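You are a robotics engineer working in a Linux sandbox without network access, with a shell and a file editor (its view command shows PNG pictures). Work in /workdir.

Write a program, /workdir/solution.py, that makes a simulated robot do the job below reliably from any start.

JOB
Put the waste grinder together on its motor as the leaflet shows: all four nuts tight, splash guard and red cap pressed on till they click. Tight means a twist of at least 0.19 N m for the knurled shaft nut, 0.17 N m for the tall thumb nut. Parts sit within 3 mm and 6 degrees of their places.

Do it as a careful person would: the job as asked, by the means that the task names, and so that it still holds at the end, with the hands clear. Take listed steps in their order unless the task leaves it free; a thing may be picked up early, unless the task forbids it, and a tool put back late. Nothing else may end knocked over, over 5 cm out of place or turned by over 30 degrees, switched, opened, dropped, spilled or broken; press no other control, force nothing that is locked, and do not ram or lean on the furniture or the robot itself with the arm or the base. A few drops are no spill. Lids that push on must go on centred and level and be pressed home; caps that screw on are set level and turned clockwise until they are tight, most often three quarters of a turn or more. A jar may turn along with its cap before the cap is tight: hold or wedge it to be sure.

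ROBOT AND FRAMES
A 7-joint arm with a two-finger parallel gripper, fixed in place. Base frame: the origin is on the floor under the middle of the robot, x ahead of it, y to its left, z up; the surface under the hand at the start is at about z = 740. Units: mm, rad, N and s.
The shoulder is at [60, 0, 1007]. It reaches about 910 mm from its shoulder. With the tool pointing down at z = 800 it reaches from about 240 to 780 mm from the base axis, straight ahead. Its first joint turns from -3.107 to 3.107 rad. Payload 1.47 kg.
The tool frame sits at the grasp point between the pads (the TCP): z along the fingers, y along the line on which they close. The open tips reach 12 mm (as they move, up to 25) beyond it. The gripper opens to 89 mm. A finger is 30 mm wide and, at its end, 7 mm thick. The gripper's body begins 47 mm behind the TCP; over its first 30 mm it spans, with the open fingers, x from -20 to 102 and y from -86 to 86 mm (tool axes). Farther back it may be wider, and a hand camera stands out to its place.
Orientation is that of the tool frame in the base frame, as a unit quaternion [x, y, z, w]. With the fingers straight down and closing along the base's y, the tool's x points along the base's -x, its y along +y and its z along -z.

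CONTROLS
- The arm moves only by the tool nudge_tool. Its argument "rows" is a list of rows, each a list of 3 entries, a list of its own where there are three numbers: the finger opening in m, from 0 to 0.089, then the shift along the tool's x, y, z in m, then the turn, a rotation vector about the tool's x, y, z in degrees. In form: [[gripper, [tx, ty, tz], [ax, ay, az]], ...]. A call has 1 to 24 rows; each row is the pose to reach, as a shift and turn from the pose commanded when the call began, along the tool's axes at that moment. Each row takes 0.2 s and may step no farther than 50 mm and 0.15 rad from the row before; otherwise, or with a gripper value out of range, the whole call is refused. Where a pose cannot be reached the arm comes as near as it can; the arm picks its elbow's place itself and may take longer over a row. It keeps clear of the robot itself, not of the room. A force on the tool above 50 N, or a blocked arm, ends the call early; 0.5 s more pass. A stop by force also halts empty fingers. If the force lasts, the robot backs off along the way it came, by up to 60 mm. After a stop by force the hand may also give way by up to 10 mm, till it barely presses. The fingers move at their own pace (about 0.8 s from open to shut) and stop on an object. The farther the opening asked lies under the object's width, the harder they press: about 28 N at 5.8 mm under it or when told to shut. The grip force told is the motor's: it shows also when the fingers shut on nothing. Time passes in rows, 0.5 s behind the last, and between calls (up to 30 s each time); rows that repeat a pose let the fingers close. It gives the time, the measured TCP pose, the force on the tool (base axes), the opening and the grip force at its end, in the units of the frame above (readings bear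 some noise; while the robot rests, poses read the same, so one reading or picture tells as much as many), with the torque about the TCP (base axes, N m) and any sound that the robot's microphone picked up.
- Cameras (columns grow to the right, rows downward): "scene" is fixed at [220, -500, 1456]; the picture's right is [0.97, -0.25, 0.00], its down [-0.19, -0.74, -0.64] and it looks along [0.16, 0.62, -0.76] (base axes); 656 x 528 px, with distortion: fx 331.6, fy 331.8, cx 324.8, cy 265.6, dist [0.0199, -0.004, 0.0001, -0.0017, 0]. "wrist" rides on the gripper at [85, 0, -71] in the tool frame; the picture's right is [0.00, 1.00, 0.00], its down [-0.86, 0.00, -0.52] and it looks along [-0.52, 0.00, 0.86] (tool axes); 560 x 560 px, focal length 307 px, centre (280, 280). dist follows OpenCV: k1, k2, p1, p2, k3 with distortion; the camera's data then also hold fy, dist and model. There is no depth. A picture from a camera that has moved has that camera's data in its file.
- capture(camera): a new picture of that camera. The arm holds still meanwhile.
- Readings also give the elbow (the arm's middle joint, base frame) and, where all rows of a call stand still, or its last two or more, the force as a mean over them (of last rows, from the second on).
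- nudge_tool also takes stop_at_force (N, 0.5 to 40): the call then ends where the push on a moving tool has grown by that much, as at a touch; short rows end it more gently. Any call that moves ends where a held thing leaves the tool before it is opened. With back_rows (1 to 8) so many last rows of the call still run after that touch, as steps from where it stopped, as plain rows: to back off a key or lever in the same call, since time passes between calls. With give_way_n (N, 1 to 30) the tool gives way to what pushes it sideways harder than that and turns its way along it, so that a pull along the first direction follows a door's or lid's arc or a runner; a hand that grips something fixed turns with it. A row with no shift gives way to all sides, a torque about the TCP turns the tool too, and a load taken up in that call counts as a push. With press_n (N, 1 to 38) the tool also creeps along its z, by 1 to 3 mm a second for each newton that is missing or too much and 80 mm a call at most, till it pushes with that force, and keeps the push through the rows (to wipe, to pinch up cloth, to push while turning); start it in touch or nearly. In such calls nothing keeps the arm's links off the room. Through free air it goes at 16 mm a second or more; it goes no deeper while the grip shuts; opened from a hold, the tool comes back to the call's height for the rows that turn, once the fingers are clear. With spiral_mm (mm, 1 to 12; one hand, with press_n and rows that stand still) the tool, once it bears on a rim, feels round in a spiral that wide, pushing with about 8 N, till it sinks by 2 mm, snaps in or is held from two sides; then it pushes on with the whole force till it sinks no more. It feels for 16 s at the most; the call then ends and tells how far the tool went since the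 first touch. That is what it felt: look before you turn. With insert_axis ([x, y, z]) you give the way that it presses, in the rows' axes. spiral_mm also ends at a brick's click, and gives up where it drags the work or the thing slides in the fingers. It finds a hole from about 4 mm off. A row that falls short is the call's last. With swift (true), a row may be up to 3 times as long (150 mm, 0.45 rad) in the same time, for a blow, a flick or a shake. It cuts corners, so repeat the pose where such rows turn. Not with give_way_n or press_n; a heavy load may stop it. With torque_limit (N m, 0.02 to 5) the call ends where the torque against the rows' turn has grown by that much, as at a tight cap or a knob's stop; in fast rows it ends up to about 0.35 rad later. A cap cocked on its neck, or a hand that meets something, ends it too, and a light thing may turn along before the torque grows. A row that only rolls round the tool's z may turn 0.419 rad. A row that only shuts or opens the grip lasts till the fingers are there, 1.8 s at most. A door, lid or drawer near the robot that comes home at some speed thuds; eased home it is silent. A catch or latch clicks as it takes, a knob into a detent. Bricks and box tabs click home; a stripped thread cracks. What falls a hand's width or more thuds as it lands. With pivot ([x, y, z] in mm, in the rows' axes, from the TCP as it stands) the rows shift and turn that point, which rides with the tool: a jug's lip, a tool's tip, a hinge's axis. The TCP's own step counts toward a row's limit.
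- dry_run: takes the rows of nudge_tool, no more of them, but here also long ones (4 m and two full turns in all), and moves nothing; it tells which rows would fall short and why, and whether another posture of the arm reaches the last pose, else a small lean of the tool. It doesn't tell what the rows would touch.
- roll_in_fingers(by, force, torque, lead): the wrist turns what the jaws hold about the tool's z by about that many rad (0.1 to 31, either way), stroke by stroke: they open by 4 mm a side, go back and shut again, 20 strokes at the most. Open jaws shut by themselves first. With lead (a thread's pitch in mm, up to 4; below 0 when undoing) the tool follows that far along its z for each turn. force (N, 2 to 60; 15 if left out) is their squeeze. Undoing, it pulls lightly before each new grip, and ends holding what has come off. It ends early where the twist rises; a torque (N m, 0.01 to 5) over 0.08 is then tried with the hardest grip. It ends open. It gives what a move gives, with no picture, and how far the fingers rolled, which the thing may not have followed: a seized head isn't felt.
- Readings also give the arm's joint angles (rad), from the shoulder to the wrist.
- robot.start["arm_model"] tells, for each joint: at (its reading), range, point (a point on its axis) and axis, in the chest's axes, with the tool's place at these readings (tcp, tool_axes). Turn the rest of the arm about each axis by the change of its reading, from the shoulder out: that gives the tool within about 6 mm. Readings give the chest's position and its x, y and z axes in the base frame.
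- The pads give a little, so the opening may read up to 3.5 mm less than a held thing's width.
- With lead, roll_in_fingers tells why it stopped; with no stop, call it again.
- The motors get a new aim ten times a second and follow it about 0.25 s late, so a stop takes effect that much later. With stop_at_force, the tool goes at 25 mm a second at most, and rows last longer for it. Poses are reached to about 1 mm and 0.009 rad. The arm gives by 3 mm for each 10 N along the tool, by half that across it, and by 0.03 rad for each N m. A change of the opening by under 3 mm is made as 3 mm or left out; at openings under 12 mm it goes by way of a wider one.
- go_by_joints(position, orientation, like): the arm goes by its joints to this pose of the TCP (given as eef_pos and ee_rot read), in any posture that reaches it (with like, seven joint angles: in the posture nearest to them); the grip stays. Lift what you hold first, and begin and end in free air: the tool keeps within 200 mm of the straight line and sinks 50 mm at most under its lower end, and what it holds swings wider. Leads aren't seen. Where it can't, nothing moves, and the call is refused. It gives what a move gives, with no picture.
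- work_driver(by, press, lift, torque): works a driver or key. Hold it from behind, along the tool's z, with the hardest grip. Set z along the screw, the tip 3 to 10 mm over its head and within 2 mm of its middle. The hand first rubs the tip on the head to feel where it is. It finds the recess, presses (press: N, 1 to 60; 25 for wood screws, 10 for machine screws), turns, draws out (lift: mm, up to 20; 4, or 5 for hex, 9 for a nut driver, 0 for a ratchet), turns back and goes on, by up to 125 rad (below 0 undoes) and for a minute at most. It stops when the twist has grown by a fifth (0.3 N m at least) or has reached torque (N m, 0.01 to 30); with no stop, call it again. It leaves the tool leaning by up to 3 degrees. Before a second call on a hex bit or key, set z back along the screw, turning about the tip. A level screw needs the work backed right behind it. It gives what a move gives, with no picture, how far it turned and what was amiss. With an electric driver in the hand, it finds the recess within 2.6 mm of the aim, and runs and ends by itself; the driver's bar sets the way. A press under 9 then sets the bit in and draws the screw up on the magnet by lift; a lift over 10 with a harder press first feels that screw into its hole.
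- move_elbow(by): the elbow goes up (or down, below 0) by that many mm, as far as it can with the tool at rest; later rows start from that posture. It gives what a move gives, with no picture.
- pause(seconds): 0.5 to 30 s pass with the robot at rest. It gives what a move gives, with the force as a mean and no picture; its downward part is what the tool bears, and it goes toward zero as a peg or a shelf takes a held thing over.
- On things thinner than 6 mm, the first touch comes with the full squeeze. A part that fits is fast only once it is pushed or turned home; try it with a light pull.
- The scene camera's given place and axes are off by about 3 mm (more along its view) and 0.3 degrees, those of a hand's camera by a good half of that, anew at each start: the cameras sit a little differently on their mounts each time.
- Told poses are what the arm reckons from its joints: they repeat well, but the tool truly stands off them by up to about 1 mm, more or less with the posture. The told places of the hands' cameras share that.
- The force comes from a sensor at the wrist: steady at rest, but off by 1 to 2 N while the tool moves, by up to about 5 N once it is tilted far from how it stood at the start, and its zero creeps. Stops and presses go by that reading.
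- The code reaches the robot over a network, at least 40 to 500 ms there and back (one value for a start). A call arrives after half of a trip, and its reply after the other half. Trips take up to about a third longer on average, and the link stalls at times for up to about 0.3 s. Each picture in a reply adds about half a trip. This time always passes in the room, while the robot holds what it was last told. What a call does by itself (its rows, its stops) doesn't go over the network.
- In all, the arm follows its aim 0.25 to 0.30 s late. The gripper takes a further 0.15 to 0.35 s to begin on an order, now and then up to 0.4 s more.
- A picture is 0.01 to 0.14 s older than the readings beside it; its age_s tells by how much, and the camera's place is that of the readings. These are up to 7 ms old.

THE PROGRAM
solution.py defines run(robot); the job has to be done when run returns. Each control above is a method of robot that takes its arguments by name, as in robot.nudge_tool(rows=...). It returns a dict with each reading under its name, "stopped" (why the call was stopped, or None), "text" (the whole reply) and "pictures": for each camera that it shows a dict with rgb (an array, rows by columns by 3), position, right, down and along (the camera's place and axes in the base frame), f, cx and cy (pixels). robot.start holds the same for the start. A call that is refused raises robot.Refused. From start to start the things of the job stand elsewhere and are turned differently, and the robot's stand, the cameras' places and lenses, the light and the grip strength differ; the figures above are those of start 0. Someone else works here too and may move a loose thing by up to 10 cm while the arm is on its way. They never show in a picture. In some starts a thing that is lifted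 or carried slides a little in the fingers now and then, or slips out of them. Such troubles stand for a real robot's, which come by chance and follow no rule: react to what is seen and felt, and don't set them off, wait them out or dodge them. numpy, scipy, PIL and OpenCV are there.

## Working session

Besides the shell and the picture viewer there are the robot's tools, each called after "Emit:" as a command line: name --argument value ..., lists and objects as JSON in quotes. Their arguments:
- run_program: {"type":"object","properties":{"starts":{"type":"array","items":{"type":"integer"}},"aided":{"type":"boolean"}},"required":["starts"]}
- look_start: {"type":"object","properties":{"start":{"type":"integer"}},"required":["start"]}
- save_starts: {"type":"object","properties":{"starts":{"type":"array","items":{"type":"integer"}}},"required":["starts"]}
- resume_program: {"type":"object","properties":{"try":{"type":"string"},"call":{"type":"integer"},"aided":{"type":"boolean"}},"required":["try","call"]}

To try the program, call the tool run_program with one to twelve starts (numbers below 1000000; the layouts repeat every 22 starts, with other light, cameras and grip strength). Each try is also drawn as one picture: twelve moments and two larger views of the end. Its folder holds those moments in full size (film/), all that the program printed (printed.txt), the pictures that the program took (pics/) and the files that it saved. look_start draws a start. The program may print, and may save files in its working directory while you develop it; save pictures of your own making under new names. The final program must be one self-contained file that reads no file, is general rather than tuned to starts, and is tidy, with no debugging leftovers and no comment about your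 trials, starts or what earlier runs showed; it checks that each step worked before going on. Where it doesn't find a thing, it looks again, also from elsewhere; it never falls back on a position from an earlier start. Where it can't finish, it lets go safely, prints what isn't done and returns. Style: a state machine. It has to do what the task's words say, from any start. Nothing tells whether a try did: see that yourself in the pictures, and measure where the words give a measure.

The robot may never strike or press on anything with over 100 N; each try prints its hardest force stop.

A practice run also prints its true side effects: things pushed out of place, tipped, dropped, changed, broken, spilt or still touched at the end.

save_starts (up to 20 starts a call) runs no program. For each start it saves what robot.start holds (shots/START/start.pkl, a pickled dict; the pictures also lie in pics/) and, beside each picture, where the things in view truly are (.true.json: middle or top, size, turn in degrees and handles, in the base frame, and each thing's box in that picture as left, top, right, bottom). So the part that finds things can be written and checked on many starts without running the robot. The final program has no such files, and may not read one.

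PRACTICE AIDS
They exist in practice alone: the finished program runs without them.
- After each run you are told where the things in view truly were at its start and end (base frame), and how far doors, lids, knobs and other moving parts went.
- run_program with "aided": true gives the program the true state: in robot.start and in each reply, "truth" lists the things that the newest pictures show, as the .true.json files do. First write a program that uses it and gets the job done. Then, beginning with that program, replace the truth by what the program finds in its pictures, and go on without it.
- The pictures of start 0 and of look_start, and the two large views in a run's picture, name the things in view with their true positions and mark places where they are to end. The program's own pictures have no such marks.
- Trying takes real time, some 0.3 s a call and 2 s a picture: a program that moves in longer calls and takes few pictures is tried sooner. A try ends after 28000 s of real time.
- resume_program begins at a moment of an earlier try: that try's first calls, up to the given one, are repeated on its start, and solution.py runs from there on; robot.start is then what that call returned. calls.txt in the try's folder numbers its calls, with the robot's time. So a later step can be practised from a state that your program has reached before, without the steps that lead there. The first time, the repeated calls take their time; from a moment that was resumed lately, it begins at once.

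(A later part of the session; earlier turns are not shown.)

```bash
cd /workdir && cat src/10_geometry* src/20_parts* src/30_view*
```

```text
"""Puts the waste grinder together on its motor, in the order of its leaflet.

Lengths are in mm and angles in rad. A pose is a 4 x 4 matrix; most helpers take stacks of them.
The bench frame sits under the motor's axis, with x toward the rear stud and z up.
"""
import math
from dataclasses import dataclass, field, replace
from functools import cached_property
from itertools import islice

import cv2
import numpy as np
from scipy.spatial.transform import Rotation

TABLE = 740.0
TURN = 2 * math.pi


class Trouble(Exception):
    """A step did not work; the state machine looks again and goes on from what it sees."""


# ---------------------------------------------------------------- poses

def unit(v):
    v = np.asarray(v, float)
    return v / np.maximum(np.linalg.norm(v, axis=-1, keepdims=True), 1e-9)


def wrap(angle):
    return (angle + math.pi) % TURN - math.pi


def shift(x=0.0, y=0.0, z=0.0):
    x, y, z = np.broadcast_arrays(x, y, z)
    pose = np.tile(np.eye(4), x.shape + (1, 1))
    pose[..., :3, 3] = np.stack([x, y, z], -1)
    return pose


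def about(axis, angle):
    angle = np.asarray(angle, float)
    i, j = (axis + 1) % 3, (axis + 2) % 3
    pose = np.tile(np.eye(4), angle.shape + (1, 1))
    pose[..., i, i] = pose[..., j, j] = np.cos(angle)
    pose[..., j, i] = np.sin(angle)
    pose[..., i, j] = -np.sin(angle)
    return pose


def rx(angle):
    return about(0, angle)


def ry(angle):
    return about(1, angle)


def rz(angle):
    return about(2, angle)


def inv(pose):
    return np.linalg.inv(pose)


def twist(step):
    """The pose for three shifts and a rotation vector."""
    pose = shift(*step[:3])
    pose[:3, :3] = Rotation.from_rotvec(step[3:]).as_matrix()
    return pose


def untwist(pose):
    return np.r_[pose[:3, 3], Rotation.from_matrix(pose[:3, :3]).as_rotvec()]


def apply(pose, points):
    """Points (n x 3) moved by a pose or by each of a stack of poses."""
    return points @ np.swapaxes(pose[..., :3, :3], -1, -2) + pose[..., None, :3, 3]


def heading_of(pose):
    return math.atan2(pose[1, 0], pose[0, 0])


def tilt_of(pose):
    return math.acos(np.clip(pose[2, 2], -1, 1))


def apart(a, b):
    """Level distance between two poses."""
    return float(np.linalg.norm(a[:2, 3] - b[:2, 3]))


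def circle(count):
    return np.arange(count) * TURN / count


def turned(tools, centre, angle):
    """The tool poses, turned clockwise about the plumb line through `centre`."""
    foot = shift(*np.moveaxis(centre, -1, 0))
    return foot @ rz(-np.asarray(angle)) @ inv(foot) @ tools


def facing(heading, lean=0.0):
    """The tool with its camera toward `heading`, and its fingers leaning that way from straight down."""
    return rz(heading) @ ry(-np.asarray(lean)) @ rx(math.pi)


# ---------------------------------------------------------------- solids

class Tube:
    """An upright cylinder or cone, with or without a bore."""

    def __init__(self, radius, low, high, bore=0.0, x=0.0, y=0.0, top=None):
        self.radius, self.low, self.high, self.bore = radius, low, high, bore
        self.top = radius if top is None else top
        self.foot = np.array([x, y, 0.0])
        self.middle = np.array([x, y, (low + high) / 2])
        self.size = math.hypot(radius, (high - low) / 2)

    def radius_at(self, z):
        return self.radius + (self.top - self.radius) * (z - self.low) / (self.high - self.low)

    def distance(self, points):
        r = np.hypot(points[..., 0] - self.foot[0], points[..., 1] - self.foot[1])
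        z = points[..., 2]
        slope = math.cos(math.atan2(self.top - self.radius, self.high - self.low))
        side = (r - self.radius_at(np.clip(z, self.low, self.high))) * slope
        if self.bore:
            side = np.maximum(side, self.bore - r)
        end = np.maximum(self.low - z, z - self.high)
        return np.hypot(np.maximum(side, 0), np.maximum(end, 0)) + np.minimum(np.maximum(side, end), 0)

    def edges(self, eye):
        """Points and tangents on the rims, and on the contour as seen from `eye`."""
        rims = [(self.radius, self.low), (self.top, self.high)]
        if self.bore:
            rims += [(self.bore, self.low), (self.bore, self.high)]
        points, tangents = [], []
        for radius, z in rims:
            a = circle(int(np.clip(radius * 3, 12, 100)))
            points.append(self.foot + np.stack([radius * np.cos(a), radius * np.sin(a), z + 0 * a], 1))
            tangents.append(np.stack([-np.sin(a), np.cos(a), 0 * a], 1))
        ray = eye - self.foot
        graze = self.radius_at(ray[2]) / max(math.hypot(ray[0], ray[1]), 1e-6)
        count = int((self.high - self.low) / 2.5)
        if abs(graze) < 1 and count:
            along = (np.arange(count)[:, None] + 0.5) / count
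            for side in (1, -1):
                a = math.atan2(ray[1], ray[0]) + side * math.acos(graze)
                out = np.array([math.cos(a), math.sin(a), 0])
                line = out * (self.top - self.radius) + [0, 0, self.high - self.low]
                points.append(self.foot + out * self.radius + [0, 0, self.low] + along * line)
                tangents.append(np.tile(unit(line), (count, 1)))
        return np.vstack(points), np.vstack(tangents)


class Bar:
    """A box between the given x, y and z limits of its own frame."""

    def __init__(self, xs, ys, zs, frame=np.eye(4)):
        self.low, self.high = np.array([xs, ys, zs], float).T
        self.frame, self.back = frame, inv(frame)
        self.middle = apply(frame, (self.low + self.high)[None] / 2)[0]
        self.size = np.linalg.norm(self.high - self.low) / 2

    def distance(self, points):
        local = points @ self.back[:3, :3].T + self.back[:3, 3]
        out = np.maximum(self.low - local, local - self.high)
        return np.linalg.norm(np.maximum(out, 0), axis=-1) + np.minimum(out.max(-1), 0)

    def edges(self, eye):
        points, tangents = [], []
        span = self.high - self.low
        for axis in range(3):
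            count = int(min(span[axis] / 2, 30))
            for corner in ((0, 0), (0, 1), (1, 0), (1, 1)):
                share = np.zeros((count, 3))
                share[:, axis] = (np.arange(count) + 1) / (count + 1)
                share[:, [(axis + 1) % 3, (axis + 2) % 3]] = corner
                points.append(self.low + share * span)
                tangents.append(np.tile(self.frame[:3, axis], (count, 1)))
        return apply(self.frame, np.vstack(points)), np.vstack(tangents)


# ---------------------------------------------------------------- the parts

EARS = (0.0, math.radians(110), -math.radians(110))
STUD_CIRCLE, PIN_CIRCLE, INLET_CIRCLE, PEG_PITCH = 82.0, 33.0, 66.0, 42.0
FLOOR, RIM, STUD_TOP, SHAFT_TOP = 103.0, 115.0, 136.0, 148.0
STUDS = [(STUD_CIRCLE * math.cos(a), STUD_CIRCLE * math.sin(a)) for a in EARS]

SOLIDS = {
    "motor": [Tube(62, 97, RIM, 59), Tube(59, 0, FLOOR), Tube(6, FLOOR, 135), Tube(3.6, 135, SHAFT_TOP)]
    + [Bar((61, 91), (-8.7, 8.7), (107, RIM), rz(a)) for a in EARS]
    + [Tube(3, RIM, STUD_TOP, 0, x, y) for x, y in STUDS],
    "seal": [Tube(15, 0, 9, 6.3)],
    "spacer": [Tube(11, 0, 10, 6.3)],
    "plate": [Tube(52, 0, 4), Tube(13, 4, 16.5, 6.3)]
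    + [Tube(3.2, 4, 16.5, 0, x) for x in (PIN_CIRCLE, -PIN_CIRCLE)],
    "lug": [Tube(8, 0, 11, 4), Bar((6, 16.6), (-5.3, 5.3), (0, 11))],
    "shaft nut": [Tube(12.8, 0, 16, 4.2)],
    "ring": [Tube(57, 0, 40, 54.2)],
    "hopper": [Tube(62, 0, 34), Tube(62, 34, 66, 36, top=39.5), Tube(39.5, 66, 81.5, 36),
               Tube(11, 50, 54.5, 0, -INLET_CIRCLE), Tube(7.6, 54.5, 70.3, 0, -INLET_CIRCLE)]
    + [Bar((61, 75), (-7.8, 7.8), (0, 5), rz(a)) for a in EARS]
    + [Tube(9.7, 0, 5, 3.8, x, y) for x, y in STUDS],
    "thumb nut": [Tube(7, 0, 40, 3.6), Tube(12.5, 40, 53.6)],
    "guard": [Tube(45, 0, 11.7, 40), Tube(45, 11.7, 14.7, 22)],
    "cap": [Tube(11, 0, 18.6)],
    "holder": [Bar((-62, 62), (-20, 20), (0, 8.5))]
    + [Tube(2.7, 8.5, 22, 0, x) for x in (-PEG_PITCH, 0, PEG_PITCH)],
    "leaflet": [Bar((0, 2), (-210, 210), (0, 310), ry(math.radians(31.5)))],
    "easel": [Bar((35, 195), (-210, 210), (0, 50)), Bar((90, 195), (-210, 210), (0, 140))],
    # The wall and the next job's things, in the bench frame.
    "room": [Bar((-900, 900), (347, 700), (-700, 900)),
             Bar((0, 200), (-900, -428), (0, 310), shift(180) @ ry(math.radians(31.5))),
             Bar((57, 105), (-900, -392), (0, 112)), Bar((-244, -12), (-900, -395), (0, 34)),
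             Bar((-244, 57), (-900, -460), (0, 45))],
}
STOCK = {"hopper": 1, "plate": 1, "ring": 1, "guard": 1, "holder": 1, "thumb nut": 3,
         "seal": 1, "cap": 1, "shaft nut": 1, "spacer": 1, "lug": 2}
ROUND = ("seal", "spacer", "shaft nut", "ring", "thumb nut", "guard", "cap")
PEGS = shift(np.array([-PEG_PITCH, 0, PEG_PITCH]), 0, 8.5)
LYING = shift(-27, 0, 6.9) @ ry(math.radians(82))


@dataclass(eq=False)
class Thing:
    """A part at a pose; `score` and `seen` tell how well and on how many edge points it matched a picture.

    With `marks`, edges that were traced in a picture stand for those of its solids.
    """
    kind: str
    pose: np.ndarray
    score: float = 1.0
    seen: int = 0
    marks: tuple = ()

    @property
    def solids(self):
        return SOLIDS[self.kind]

    @property
    def bounds(self):
        """The middle and the radius of a ball round it."""
        middle = np.mean([solid.middle for solid in self.solids], 0)
        size = max(np.linalg.norm(solid.middle - middle) + solid.size for solid in self.solids)
        return apply(self.pose, middle[None])[0], size

    @property
    def skin(self):
        """Points on its rims and corners."""
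        return apply(self.pose, np.vstack([solid.edges(solid.middle)[0][::4] for solid in self.solids]))

    @property
    def lying(self):
        return tilt_of(self.pose) > 0.8

    @property
    def leaning(self):
        return self.lying and abs(tilt_of(self.pose) - tilt_of(LYING)) > 0.1

    @property
    def heading(self):
        return math.atan2(self.pose[1, 2], self.pose[0, 2]) if self.lying else heading_of(self.pose)

    def distance(self, points):
        local = apply(inv(self.pose), points)
        return np.min([solid.distance(local) for solid in self.solids], 0)


# ---------------------------------------------------------------- pictures

CAMERA = np.array([[0, -0.856, -0.517, 85.0], [1, 0, 0, 0], [0, -0.517, 0.856, -70.3], [0, 0, 0, 1]])
RAY_STEPS = np.r_[0.6, 1.3, 2:20:1.5, 20:170:4.0]


def knuckle_angle(opening):
    """How far the links that carry the fingers are swung out."""
    return math.asin((opening / 2 - 9) / 55)


def tip_reach(opening):
    """How far the fingertips stand beyond the TCP; they swing out as the fingers close."""
    return 55 * math.cos(knuckle_angle(opening)) - 29.7


def in_sight(points, solids, eye):
    """Which points the solids don't hide from `eye`."""
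    rays = points[:, None] + unit(eye - points)[:, None] * RAY_STEPS[:, None]
    return np.all([solid.distance(rays).min(1) > 0.02 for solid in solids], 0)


def outline(solids, eye):
    """Points and tangents of the edges that show from `eye`."""
    points, tangents = map(np.vstack, zip(*(solid.edges(eye) for solid in solids)))
    shown = in_sight(points, solids, eye)
    return points[shown], tangents[shown]


class View:
    """A picture of the wrist camera, with the camera's pose."""

    def __init__(self, picture, opening):
        self.rgb = picture["rgb"]
        self.focus, self.centre = picture["f"], np.array([picture["cx"], picture["cy"]])
        self.told = shift(*picture["position"])
        axes = np.array([picture["right"], picture["down"], picture["along"]])
        self.told[:3, :3] = Rotation.from_matrix(axes.T).as_matrix()
        self.smooth = cv2.GaussianBlur(self.rgb.astype(np.float32), (0, 0), 0.7)
        self.free = self.beside_fingers(opening)
        self.correct(np.eye(4))

    def correct(self, mount):
        """Sets how the camera truly sits, against where it is said to sit."""
        self.pose = self.told @ mount
        self.back, self.eye = inv(self.pose), self.pose[:3, 3]

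    @cached_property
    def field(self):
        return cv2.GaussianBlur(edge_field(self.smooth, self.free), (0, 0), 1.0)

    def beside_fingers(self, opening):
        free = np.ones(self.rgb.shape[:2], np.uint8)
        free[505:] = 0
        blocks = [(15, 0, 6.5, 18, 0), (15, 0, 13, 45, 16), (18, 2, 20, 62, 40), (18, 0, 55, 85, 58)]
        for side in (1, -1):
            for half, inner, outer, far, near in blocks:
                corners = np.array([[x, side * (opening / 2 + y), tip_reach(opening) - z]
                                    for x in (half, -half) for y in (inner, outer) for z in (far, near)])
                local = apply(inv(CAMERA), corners)
                pixels = self.centre + self.focus * local[:, :2] / local[:, 2:]
                cv2.fillConvexPoly(free, cv2.convexHull(pixels.astype(np.int32)), 0)
        return cv2.erode(free, np.ones((13, 13), np.uint8), borderValue=0)

    def beside(self, things, level):
        """The pixels in which neither the fingers nor the things hide what lies at a level over the table."""
        free = self.free.copy()
        for thing in things:
            for solid in thing.solids:
                points = apply(thing.pose, solid.edges(solid.middle)[0])
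                if points[:, 2].max() > TABLE + min(level - 2, 12) and apply(self.back, points)[:, 2].min() > 10:
                    cv2.fillConvexPoly(free, cv2.convexHull(self.project(points).astype(np.int32)), 0)
        return free

    def project(self, points):
        local = points @ self.back[:3, :3].T + self.back[:3, 3]
        return self.centre + self.focus * local[..., :2] / np.maximum(local[..., 2:], 1e-3)

    def on_plane(self, pixels, z):
        """Where the pixels' rays meet the level plane at height z."""
        pixels = np.asarray(pixels, float)
        rays = np.concatenate([(pixels - self.centre) / self.focus, np.ones(pixels.shape[:-1] + (1,))], -1)
        rays = rays @ self.pose[:3, :3].T
        return self.eye + rays * (z - self.eye[2]) / np.minimum(rays[..., 2:], -1e-3)

    @staticmethod
    def sample(image, pixels):
        pixels = np.clip(pixels, -9, 9999).astype(np.float32)
        grid = pixels.reshape(len(pixels), -1, 2)
        values = cv2.remap(image, grid[..., 0], grid[..., 1], cv2.INTER_LINEAR)
        return values.reshape(pixels.shape[:-1] + image.shape[2:])

    def colour(self, points):
        """The logarithm of the middling colour at the points, or None if few of them show."""
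        pixels = self.project(points)
        pixels = pixels[self.sample(self.free, pixels) > 0]
        return np.log(np.median(self.sample(self.smooth, pixels), 0) + 3) if len(pixels) > 4 else None

    def match(self, points, tangents, window):
        """The nearest clear edge across each model edge: its pixel, its normal and its weight."""
        pixels = self.project(points)
        along = unit(self.project(points + 0.1 * tangents) - pixels)
        normals = along[:, ::-1] * [-1, 1]
        steps = np.arange(-window - 1.5, window + 1.6, 0.5)
        probes = pixels[:, None] + normals[:, None] * steps[:, None]
        shade = sum(self.sample(self.smooth, probes + along[:, None] * k) for k in (-1.5, 0, 1.5)) / 3
        slope = np.linalg.norm(shade[:, 2:] - shade[:, :-2], axis=2) / (shade[:, 1:-1].mean(2) + 25)
        left, middle, right, steps = slope[:, :-2], slope[:, 1:-1], slope[:, 2:], steps[2:-2]
        merit = np.sqrt(middle) * (middle >= left) * (middle > right) * np.exp(-0.5 * (steps / (0.6 * window)) ** 2)
        best = np.arange(len(points)), merit.argmax(1)
        left, middle, right = left[best], middle[best], right[best]
        offset = steps[best[1]] + np.clip(0.25 * (left - right) / np.minimum(left - 2 * middle + right, -1e-6), -1, 1)
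        weights = np.clip((middle - 0.02) / 0.08, 0, 1) * (merit[best] > 0)
        return pixels + normals * offset[:, None], normals, weights

    def edges_of(self, thing, others=()):
        """The thing's edges that this picture can show, in its own frame."""
        if thing.marks:
            return thing.marks
        if not self.sample(self.free, self.project(thing.skin)).any():
            return np.zeros((2, 0, 3))
        points, tangents = outline(thing.solids, apply(inv(thing.pose), self.eye[None])[0])
        placed = apply(thing.pose, points)
        shown = self.sample(self.free, self.project(placed)) > 0
        middle, size = thing.bounds
        for other in others:
            centre, radius = other.bounds
            if np.linalg.norm(np.cross(centre - middle, unit(self.eye - middle))) > radius + size or not shown.any():
                continue
            back = inv(other.pose)
            shown[shown] = in_sight(apply(back, placed[shown]), other.solids, apply(back, self.eye[None])[0])
        return points[shown], tangents[shown]

    def traced(self, thing):
        """The thing, marked with its clear edges just where they show in this picture."""
        points, tangents = self.edges_of(thing)
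        placed = apply(thing.pose, points)
        pixels, _, weights = self.match(placed, tangents @ thing.pose[:3, :3].T, 3)
        local = np.c_[(pixels - self.centre) / self.focus, np.ones(len(pixels))] * apply(self.back, placed)[:, 2:]
        return replace(thing, marks=(apply(inv(thing.pose) @ self.pose, local)[weights > 0.4], tangents[weights > 0.4]))


# ---------------------------------------------------------------- fitting models to pictures

LEVEL = np.eye(4)
ON_TABLE = (30, 30, 0.03, 1e-4, 1e-4, 0.5)
MOUNT_SLACK = (1.5, 1.5, 1.5, 0.004, 0.004, 0.004)


def fit(thing, views, slack=ON_TABLE, window=8.0, others=(), axes=LEVEL, mount=None):
    """The thing, moved till its edges lie on those in the views, with the share of them that match.

    `slack` tells how far it may shift along and turn about `axes`. With `mount`, the camera's seat is
    fitted as well, in place.
    """
    if thing.kind in ROUND and not thing.lying and axes is LEVEL:
        slack = (*slack[:5], 1e-4)
    frame = axes.copy()
    frame[:3, 3] = thing.bounds[0]
    prior = np.r_[slack, MOUNT_SLACK if mount is not None else [1e-6] * 6] ** -2.0 * 0.3
    moved, seat = replace(thing, score=0.0, seen=0), np.zeros(6) if mount is None else untwist(mount)
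    total, edges = np.r_[np.zeros(6), seat], []
    for k, width in enumerate(np.r_[np.geomspace(window, 1.5, 6), 1.5]):
        for view in views if mount is not None else ():
            view.correct(mount)
        if k in (0, 3):
            edges = [(view, *view.edges_of(moved, others)) for view in views]
            edges = [each for each in edges if len(each[1]) > 5]
        if not edges:
            return moved
        slopes, misses, weights = map(np.concatenate, zip(*(misfit(*each, moved.pose, frame, width) for each in edges)))
        step = np.zeros(12)
        for _ in range(4):
            trust = weights / (1 + ((misses + slopes @ step) / (0.3 * width)) ** 2)
            step = -np.linalg.solve(slopes.T @ (slopes * trust[:, None]) + np.diag(prior),
                                    slopes.T @ (trust * misses) + prior * total)
        total += step
        moved.pose = frame @ twist(total[:6]) @ inv(frame) @ thing.pose
        if mount is not None:
            mount[:] = twist(total[6:])
    moved.score = float(np.mean(weights * np.exp(-0.5 * (misses / 0.8) ** 2)))
    moved.seen = len(weights)
    return moved


def misfit(view, points, tangents, pose, frame, window):
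    """How each edge point's miss changes with the thing's and the camera's pose; the misses; their weights."""
    points = apply(pose, points)
    found, normals, weights = view.match(points, tangents @ pose[:3, :3].T, window)
    local = apply(view.back, points)
    depth = np.maximum(local[:, 2:], 1.0)
    pull = np.c_[normals, -(normals * local[:, :2]).sum(1, keepdims=True) / depth] * view.focus / depth
    turned = pull @ view.pose[:3, :3].T @ frame[:3, :3]
    slopes = np.c_[turned, np.cross(apply(inv(frame), points), turned), -pull, -np.cross(local, pull)]
    return slopes, ((view.project(points) - found) * normals).sum(1), weights
```

```bash
cd /workdir && cat src/35_find* src/40_arm*
```

```text
# ---------------------------------------------------------------- finding things

ABOVE = np.array([0, 0, 1e4])


def hoop(radius, z):
    return np.c_[radius * np.cos(circle(12)), radius * np.sin(circle(12)), np.full(12, z)]


@dataclass
class Look:
    """What marks a kind: its edges at `level`, tried in `yaws`, then all its edges in `spins`.

    Each of its `paints` pairs points on it with limits for their lightness, redness and yellowness against the table.
    """
    level: float
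    paints: list
    yaws: tuple = (0.0,)
    spins: tuple = (0.0,)
    rest: np.ndarray = field(default_factory=lambda: np.eye(4))


STEEL = (-9, 9), (-0.3, 0.03), (-0.35, 0.03)
SLATE = (-9, 0.2), (-0.3, -0.04), (-0.4, -0.05)
BLACK = (-9, -0.25), (-0.25, 0.15), (-0.35, 0.12)
WHITE = (0.03, 9), (-0.25, 0.05), (-0.3, 0.05)
BRASS = (-9, 9), (-0.2, 0.4), (0.15, 9)
WOOD = (-1, 0.5), (0.02, 0.3), (0.04, 0.4)
BLUE = (-9, 9), (-9, -0.25), (-9, -0.28)
RED = (-9, 9), (0.27, 9), (-0.3, 0.25)
LOOKS = {
    "motor": Look(RIM, [], spins=circle(240)),
    "hopper": Look(81.5, [(hoop(52, 48), SLATE)], spins=circle(180)),
    "plate": Look(4, [(hoop(22, 4), STEEL)], spins=circle(90)[:45]),
    "ring": Look(40, []),
    "guard": Look(14.7, [(hoop(34, 14.7), BLACK)]),
    "holder": Look(8.5, [(hoop(14, 8.5) * [4, 1, 1], WOOD)], circle(90)[:45]),
    "thumb nut": Look(11, [(np.linspace([0, 0, 4], [0, 0, 28], 12), BRASS), (hoop(5, 47), BLACK)],
                      circle(32), rest=LYING),
    "seal": Look(9, [(hoop(10.5, 9), BLUE)]),
    "cap": Look(18.6, [(hoop(6, 18.6), RED)]),
    "shaft nut": Look(16, [(hoop(8.5, 16), BLACK)]),
    "spacer": Look(10, [(hoop(8.6, 10), WHITE)]),
    "lug": Look(11, [(np.vstack([hoop(6, 11), np.linspace([7, 0, 11], [14, 0, 11], 6)]), BRASS)], circle(20)),
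}


def edge_field(image, valid):
    """Each pixel's edge as the cosine and sine of twice its direction, scaled by its clearness."""
    gx, gy = cv2.Sobel(image, -1, 1, 0) / 8, cv2.Sobel(image, -1, 0, 1) / 8
    field = np.dstack([(gy * gy - gx * gx).sum(2), -2 * (gx * gy).sum(2)])
    size = np.linalg.norm(field, axis=2) + 1e-6
    clear = np.clip((np.sqrt(size) / (image.mean(2) + 25) - 0.015) / 0.06, 0, 1) * valid
    return field * (clear / size)[..., None].astype(np.float32)


def doubled(directions):
    x, y = np.moveaxis(unit(directions), -1, 0)
    return np.stack([x * x - y * y, 2 * x * y], -1)


def stencil(kind, yaw, grain):
    """A kernel that answers the kind's edges in a plan view."""
    look = LOOKS[kind]
    pose = rz(yaw) @ look.rest
    solids = SOLIDS[kind] if len(look.spins) == 1 else [s for s in SOLIDS[kind] if not s.middle[:2].any()]
    points, tangents = outline(solids, apply(inv(pose), ABOVE[None])[0])
    points, tangents = apply(pose, points), tangents @ pose[:3, :3].T
    keep = (np.abs(points[:, 2] - look.level) < (16 if kind == "thumb nut" else 0.5)) & (np.abs(tangents[:, 2]) < 0.8)
    cells = np.round(points[keep, :2] / grain).astype(int)
    half = np.abs(cells).max()
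    kernel = np.zeros((2 * half + 1, 2 * half + 1, 2), np.float32)
    np.add.at(kernel, (cells[:, 1] + half, cells[:, 0] + half), doubled(tangents[keep, :2]) / keep.sum())
    return kernel


def seeds(views, kind, middle, reach, others=()):
    """Poses within `reach` of `middle` at which the kind's stencil answers most in the merged views, best first."""
    look = LOOKS[kind]
    grain = max((views[0].eye[2] - TABLE - look.level) / views[0].focus, 0.9) * (1.4 if kind == "holder" else 1)
    steps = np.arange(-reach - 70, reach + 70, grain)
    plane = np.stack(np.broadcast_arrays(*np.meshgrid(middle[0] + steps, middle[1] + steps), TABLE + look.level), -1)
    fields, counts = 0, 0
    for view in views:
        pixels = view.project(plane)
        valid = view.sample(view.beside(others, look.level), pixels) > 0
        fields, counts = fields + edge_field(view.sample(view.smooth, pixels), valid), counts + valid
    merged = (fields / (counts + 0.3)[..., None]).astype(np.float32)
    answers = np.array([sum(cv2.filter2D(merged[..., k], -1, kernel[..., k]) for k in (0, 1))
                        for kernel in (stencil(kind, yaw, grain) for yaw in look.yaws)])
    best = answers.max(0) * (np.abs(plane[..., :2] - middle[:2]).max(-1) < reach)
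    rows, columns = np.nonzero((best > 0.15) & (best >= cv2.dilate(best, np.ones((11, 11)))))
    for _, i, j in sorted(zip(best[rows, columns], rows, columns), reverse=True)[:300]:
        yield shift(*plane[i, j, :2], TABLE) @ rz(look.yaws[answers[:, i, j].argmax()]) @ look.rest


def likeliest(views, kind, poses, eye=ABOVE):
    """Of many poses, the one at which the kind's edges, as they show from `eye`, lie best on those in the views."""
    points, tangents = outline(SOLIDS[kind], eye)
    answers = 0
    for view in views:
        pixels = view.project(apply(poses, points))
        along = view.project(apply(poses, points + 0.1 * tangents)) - pixels
        answers += (view.sample(view.field, pixels) * doubled(along)).sum((1, 2))
    return poses[answers.argmax()]


def painted(thing, views):
    """Whether the thing has its kind's colours in a good share of the views that show it."""
    middle, size = thing.bounds
    around = hoop(size + 8, TABLE) + middle * [1, 1, 0]
    for points, limits in LOOKS[thing.kind].paints:
        pairs = [(view.colour(apply(thing.pose, points)), view.colour(around)) for view in views]
        ratios = [own - table for own, table in pairs if own is not None and table is not None]
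        low, high = np.transpose(limits)
        votes = [np.all((low < tint) & (tint < high)) for tint in (np.r_[r.mean(), -np.diff(r)] for r in ratios)]
        if not votes or np.mean(votes) < 0.3:
            return False
    return True


def fit_lying(thing, views, others=()):
    """A thumb nut that lies flat, or with one end on something where that matches clearly better."""
    middle = (thing.pose @ shift(z=27))[:2, 3]
    axes, fits = rz(thing.heading), []
    for tilt in np.radians([82, 70, 96, 110]):
        guess = Thing(thing.kind, shift(*middle) @ axes @ ry(tilt) @ shift(z=-27))
        guess.pose = shift(z=TABLE - guess.skin[:, 2].min()) @ guess.pose
        fits.append(fit(guess, views, (20, 20, 1, 1e-4, 0.1, 0.3) if fits else ON_TABLE, 5, others, axes))
    best = max(fits, key=lambda each: each.score)
    return best if best.score > fits[0].score + 0.06 and best.leaning else fits[0]


def refit(thing, views, others=(), window=5):
    """The thing, fitted anew on what it rests on."""
    if thing.lying:
        return fit_lying(thing, views, others)
    turns = circle(4) if thing.kind == "lug" else [0]
    return max((fit(Thing(thing.kind, thing.pose @ rz(turn)), views, window=window, others=others) for turn in turns),
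               key=lambda each: each.score)


def candidates(views, kind, middle, reach, count, others=(), allowed=lambda thing: True):
    """The kind, fitted at its best seeds that have its colours; best first."""
    def likely(pose):
        return allowed(Thing(kind, pose)) and painted(Thing(kind, pose), views)

    found = []
    for pose in islice(filter(likely, seeds(views, kind, middle, reach, others)), count):
        if len(LOOKS[kind].spins) > 1:
            pose = fit(Thing(kind, pose), views, (9, 9, 0.03, 1e-4, 1e-4, 1e-4), 3, others).pose
            pose = likeliest(views, kind, pose @ rz(LOOKS[kind].spins))
        found.append(refit(Thing(kind, pose), views, others, 3))
    return sorted(found, key=lambda each: -each.score)


def find_leaflet(views, bench):
    x, y, yaw = (each.ravel() for each in np.meshgrid(
        np.arange(160, 270, 4.0), np.arange(-170, 130, 4.0), np.radians(np.arange(-7, 7.1, 1))))
    pose = likeliest(views, "leaflet", bench @ shift(x, y) @ rz(yaw), np.array([-1e4, 0, 1e4]))
    return fit(Thing("leaflet", pose), views, window=4)


def gauge_motor(views, rough):
    """The motor and the camera's seat on the hand, from views all round it."""
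    rims = [pose for view in views for pose in islice(seeds([view], "motor", rough[:3, 3], 25), 1)]
    centred = shift(*np.mean([pose - rough for pose in rims or [rough]], 0)[:3, 3]) @ rough
    fits = []
    for turn in EARS:
        motor, mount = Thing("motor", centred @ rz(turn)), np.eye(4)
        for window in (12, 6, 3):
            motor = fit(motor, views, window=window, mount=mount)
        fits.append((motor, mount))
    return max(fits, key=lambda each: each[0].score)


# ---------------------------------------------------------------- the arm's shape and reach

SHOULDER = np.array([60.0, 0.0, 1007.0])
UPPER_ARM, FOREARM, HAND = (52.5, 0.0, 293.0), (-77.5, 0.0, 342.5), (-76.0, 0.0, 246.8)
JOINT_LIMITS = np.array([[-3.0, -1.95, -3.0, 0.0, -2.9, -1.6, -3.15], [3.0, 2.0, 3.0, 3.1, 2.9, 3.05, 3.15]])
STRETCH, FAR = 645.0, 40.0
COLUMN = Tube(100, 0, 1090, 0, SHOULDER[0])


def chain(joints):
    """Elbow, wrist and tool poses for joint angles."""
    q = np.moveaxis(joints, -1, 0)
    elbow = shift(*SHOULDER) @ rz(q[0]) @ ry(q[1]) @ rz(q[2]) @ shift(*UPPER_ARM)
    wrist = elbow @ ry(q[3]) @ shift(*FOREARM)
    return elbow, wrist, wrist @ rz(q[4]) @ ry(q[5]) @ shift(*HAND) @ rz(q[6] + math.pi)


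def posture(tools):
    """Elbow-up joint angles for tool poses, the wrist's place from the shoulder, and whether they work."""
    upper, fore = np.linalg.norm(UPPER_ARM), np.linalg.norm(FOREARM)
    upper_skew, fore_skew = math.atan2(UPPER_ARM[0], UPPER_ARM[2]), math.atan2(FOREARM[0], FOREARM[2])
    target, axis = tools[..., :3, 3] - SHOULDER, tools[..., :3, 2]
    inward = -target * [1, 1, 0]
    side = unit(inward - axis * (inward * axis).sum(-1, keepdims=True))
    for _ in range(14):
        wrist = target - HAND[2] * axis - HAND[0] * side
        q1 = np.arctan2(wrist[..., 1], wrist[..., 0])
        bend = np.arccos(np.clip(((wrist ** 2).sum(-1) - upper ** 2 - fore ** 2) / (2 * upper * fore), -1, 1))
        q2 = (np.arctan2(np.hypot(wrist[..., 0], wrist[..., 1]), wrist[..., 2]) - upper_skew
              - np.arctan2(fore * np.sin(bend), upper + fore * np.cos(bend)))
        q4 = bend + upper_skew - fore_skew
        forearm = rz(q1) @ ry(q2 + q4)
        rest = np.swapaxes(forearm[..., :3, :3], -1, -2) @ tools[..., :3, :3]
        q5 = np.arctan2(rest[..., 1, 2], rest[..., 0, 2])
        q6 = np.arccos(np.clip(rest[..., 2, 2], -1, 1))
        side = unit(side + (forearm @ rz(q5) @ ry(q6))[..., :3, 0])
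    q7 = np.arctan2(-rest[..., 2, 1], rest[..., 2, 0])
    joints = np.stack([q1, q2, 0 * q1, q4, q5, q6, q7], -1)
    good = np.all((joints > JOINT_LIMITS[0]) & (joints < JOINT_LIMITS[1]), -1) & (q6 > 0.3) & (np.abs(q5) < 1.9)
    good &= np.linalg.norm(wrist, axis=-1) < STRETCH + 0.5
    good &= np.linalg.norm(chain(joints)[2][..., :3, 3] - tools[..., :3, 3], axis=-1) < 2
    return joints, wrist, good


def drawn_in(tools):
    """The poses, shifted toward the shoulder as far as they are out of reach."""
    tools = np.array(tools)
    for _ in range(2):
        wrist = posture(tools)[1]
        spare = np.hypot(wrist[..., 0], wrist[..., 1]) - np.sqrt(np.maximum(STRETCH ** 2 - wrist[..., 2] ** 2, 0))
        tools[..., :3, 3] -= unit(wrist * [1, 1, 0]) * np.maximum(spare, 0)[..., None]
    return tools


def raised(tools, heights, slant=False):
    """Poses within reach at heights over tool poses.

    With `slant` they first back off along the fingers, and then swing that way round the shoulder.
    """
    back = np.minimum(1.5 * np.asarray(heights), 22) * slant
    tools = shift(z=heights + back * tools[..., 2, 2]) @ tools @ shift(z=-back)
    side = np.sign(np.cross(tools[..., :3, 3] - SHOULDER, tools[..., :3, 2])[..., 2])
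    return drawn_in(turned(tools, SHOULDER, slant * side * np.clip(np.subtract(heights, 12), 0, 40) / 700))


def hand_balls(opening):
    """Balls (x, y, z, radius) that stand for the fingers, the gripper and its camera, in the tool frame."""
    tip, balls = tip_reach(opening), []
    for side in (1, -1):
        for back in (0, 4, 9, 16, 25, 35, 46):
            faces = opening / 2 + np.array([0, 7 + 0.43 * back])
            balls += [(x, side * y, tip - back, 0) for x in (-15, -7.5, 0, 7.5, 15) for y in faces]
        for length, skew in ((53, -0.3), (53, -0.05), (49, 0.2), (48, 0.45), (32, 0.45)):
            angle = knuckle_angle(opening) + skew
            balls += [(x, side * (35 + length * math.sin(angle)), length * math.cos(angle) - 91, 11) for x in (-9, 0, 9)]
        balls += [(x, side * 33, z, 24) for x, z in ((0, -68), (-6, -90), (6, -90), (-14, -118), (14, -118))]
        balls += [(-44, side * 12, z, 20) for z in (-108, -130)]
    balls += [(0, 0, -68, 24), (0, 0, -95, 32), (91, 0, -81, 25), (66, 0, -96, 14), (44, 0, -108, 14)]
    balls += [(0, 0, z, 47) for z in (-150, -180, -210, -245)]
    return np.array(balls, float)


def clearances(tools, joints, balls, obstacles):
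    """For each pose, the room that the hand and the forearm leave to the table and to each obstacle."""
    elbow, wrist, _ = chain(joints)
    ends = [elbow[..., :3, 3], wrist[..., :3, 3], tools[..., :3, 3] - HAND[2] * tools[..., :3, 2]]
    links = np.stack([a + (b - a) * t for a, b in zip(ends, ends[1:]) for t in (0, 0.25, 0.5, 0.75)], -2)
    hand = apply(tools, balls[:, :3])
    points = np.concatenate([hand, links], -2)
    radii = np.broadcast_to(np.r_[balls[:, 3], [72.0] * 4, [58.0] * 4], points.shape[:-1])
    rooms = [(points[..., 2] - TABLE - radii).min(-1), (COLUMN.distance(hand) - balls[:, 3]).min(-1)]
    for thing in obstacles:
        middle, size = thing.bounds
        near = ((points - middle) ** 2).sum(-1) < (radii + size + FAR) ** 2
        gaps = np.full(near.shape, FAR)
        gaps[near] = thing.distance(points[near]) - radii[near]
        rooms.append(gaps.min(-1))
    return np.stack(rooms, -1)


# ---------------------------------------------------------------- the arm's controls

def line(start, end, stride=45.0, swing=0.14):
    """Evenly spaced poses on the straight way from `start` (left out) to `end`."""
    step = untwist(inv(start) @ end)
    count = max(1, math.ceil(np.linalg.norm(step[:3]) / stride), math.ceil(np.linalg.norm(step[3:]) / swing))
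    return [start @ twist(step * k / count) for k in range(1, count + 1)]


class Arm:
    """Turns absolute poses into the robot's relative rows; keeps the readings and the commanded pose."""

    def __init__(self, robot):
        self.robot = robot
        self.jaw = 89.0
        self.mount = np.eye(4)
        self.clicks = 0
        self.read(robot.start)
        self.aim = self.pose

    def read(self, reply):
        self.pose = shift(*reply["eef_pos"])
        self.pose[:3, :3] = Rotation.from_quat(reply["ee_rot"]).as_matrix()
        self.force, self.moment = np.array(reply["contact_force"]), np.array(reply["moment"])
        self.opening, self.joints = reply["opening"], np.array(reply["joint angles"])
        self.squeeze, self.stopped = reply["grasp_force"], reply["stopped"]
        self.clicks += any(sound in str(reply.get("heard")) for sound in ("snap", "click"))

    def follow(self, poses, jaw=None, **options):
        """Goes through the poses, a row each; returns why it stopped early, or None."""
        self.jaw = self.jaw if jaw is None else float(np.clip(jaw, 0, 89))
        for first in range(0, len(poses), 20):
            batch = poses[first:first + 20]
            steps = [untwist(inv(self.aim) @ pose) for pose in batch]
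            rows = [[self.jaw / 1000, (s[:3] / 1000).tolist(), np.degrees(s[3:]).tolist()] for s in steps]
            self.read(self.robot.nudge_tool(rows=rows, **options))
            self.aim = self.pose if self.stopped or "press_n" in options else batch[-1]
            if self.stopped:
                break
        return self.stopped

    def move(self, pose, stride=45.0, **options):
        return self.follow(line(self.aim, pose, stride), **options)

    def rise(self, height, **options):
        return self.move(shift(z=height) @ self.aim, **options)

    def set_jaw(self, opening):
        self.follow([self.aim], jaw=opening)

    def trace(self, marks, **options):
        """Goes in straight lines from mark to mark."""
        return self.follow([pose for a, b in zip([self.aim, *marks], marks) for pose in line(a, b)], **options)

    def swing(self, pose):
        """Goes by the joints to a pose in the elbow-up posture; by rows where the robot finds no way."""
        joints, turn = posture(pose)[0], Rotation.from_matrix(pose[:3, :3])
        try:
            self.read(self.robot.go_by_joints(
                position=pose[:3, 3].tolist(), orientation=turn.as_quat().tolist(), like=joints.tolist()))
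        except self.robot.Refused:
            return self.trace([*chain(np.linspace(self.joints, joints, 9)[1:-1])[2], pose])
        self.aim = self.pose if self.stopped else pose
        return self.stopped

    def picture(self):
        view = View(self.robot.capture(camera="wrist")["pictures"]["wrist"], self.opening)
        view.correct(self.mount)
        return view
```

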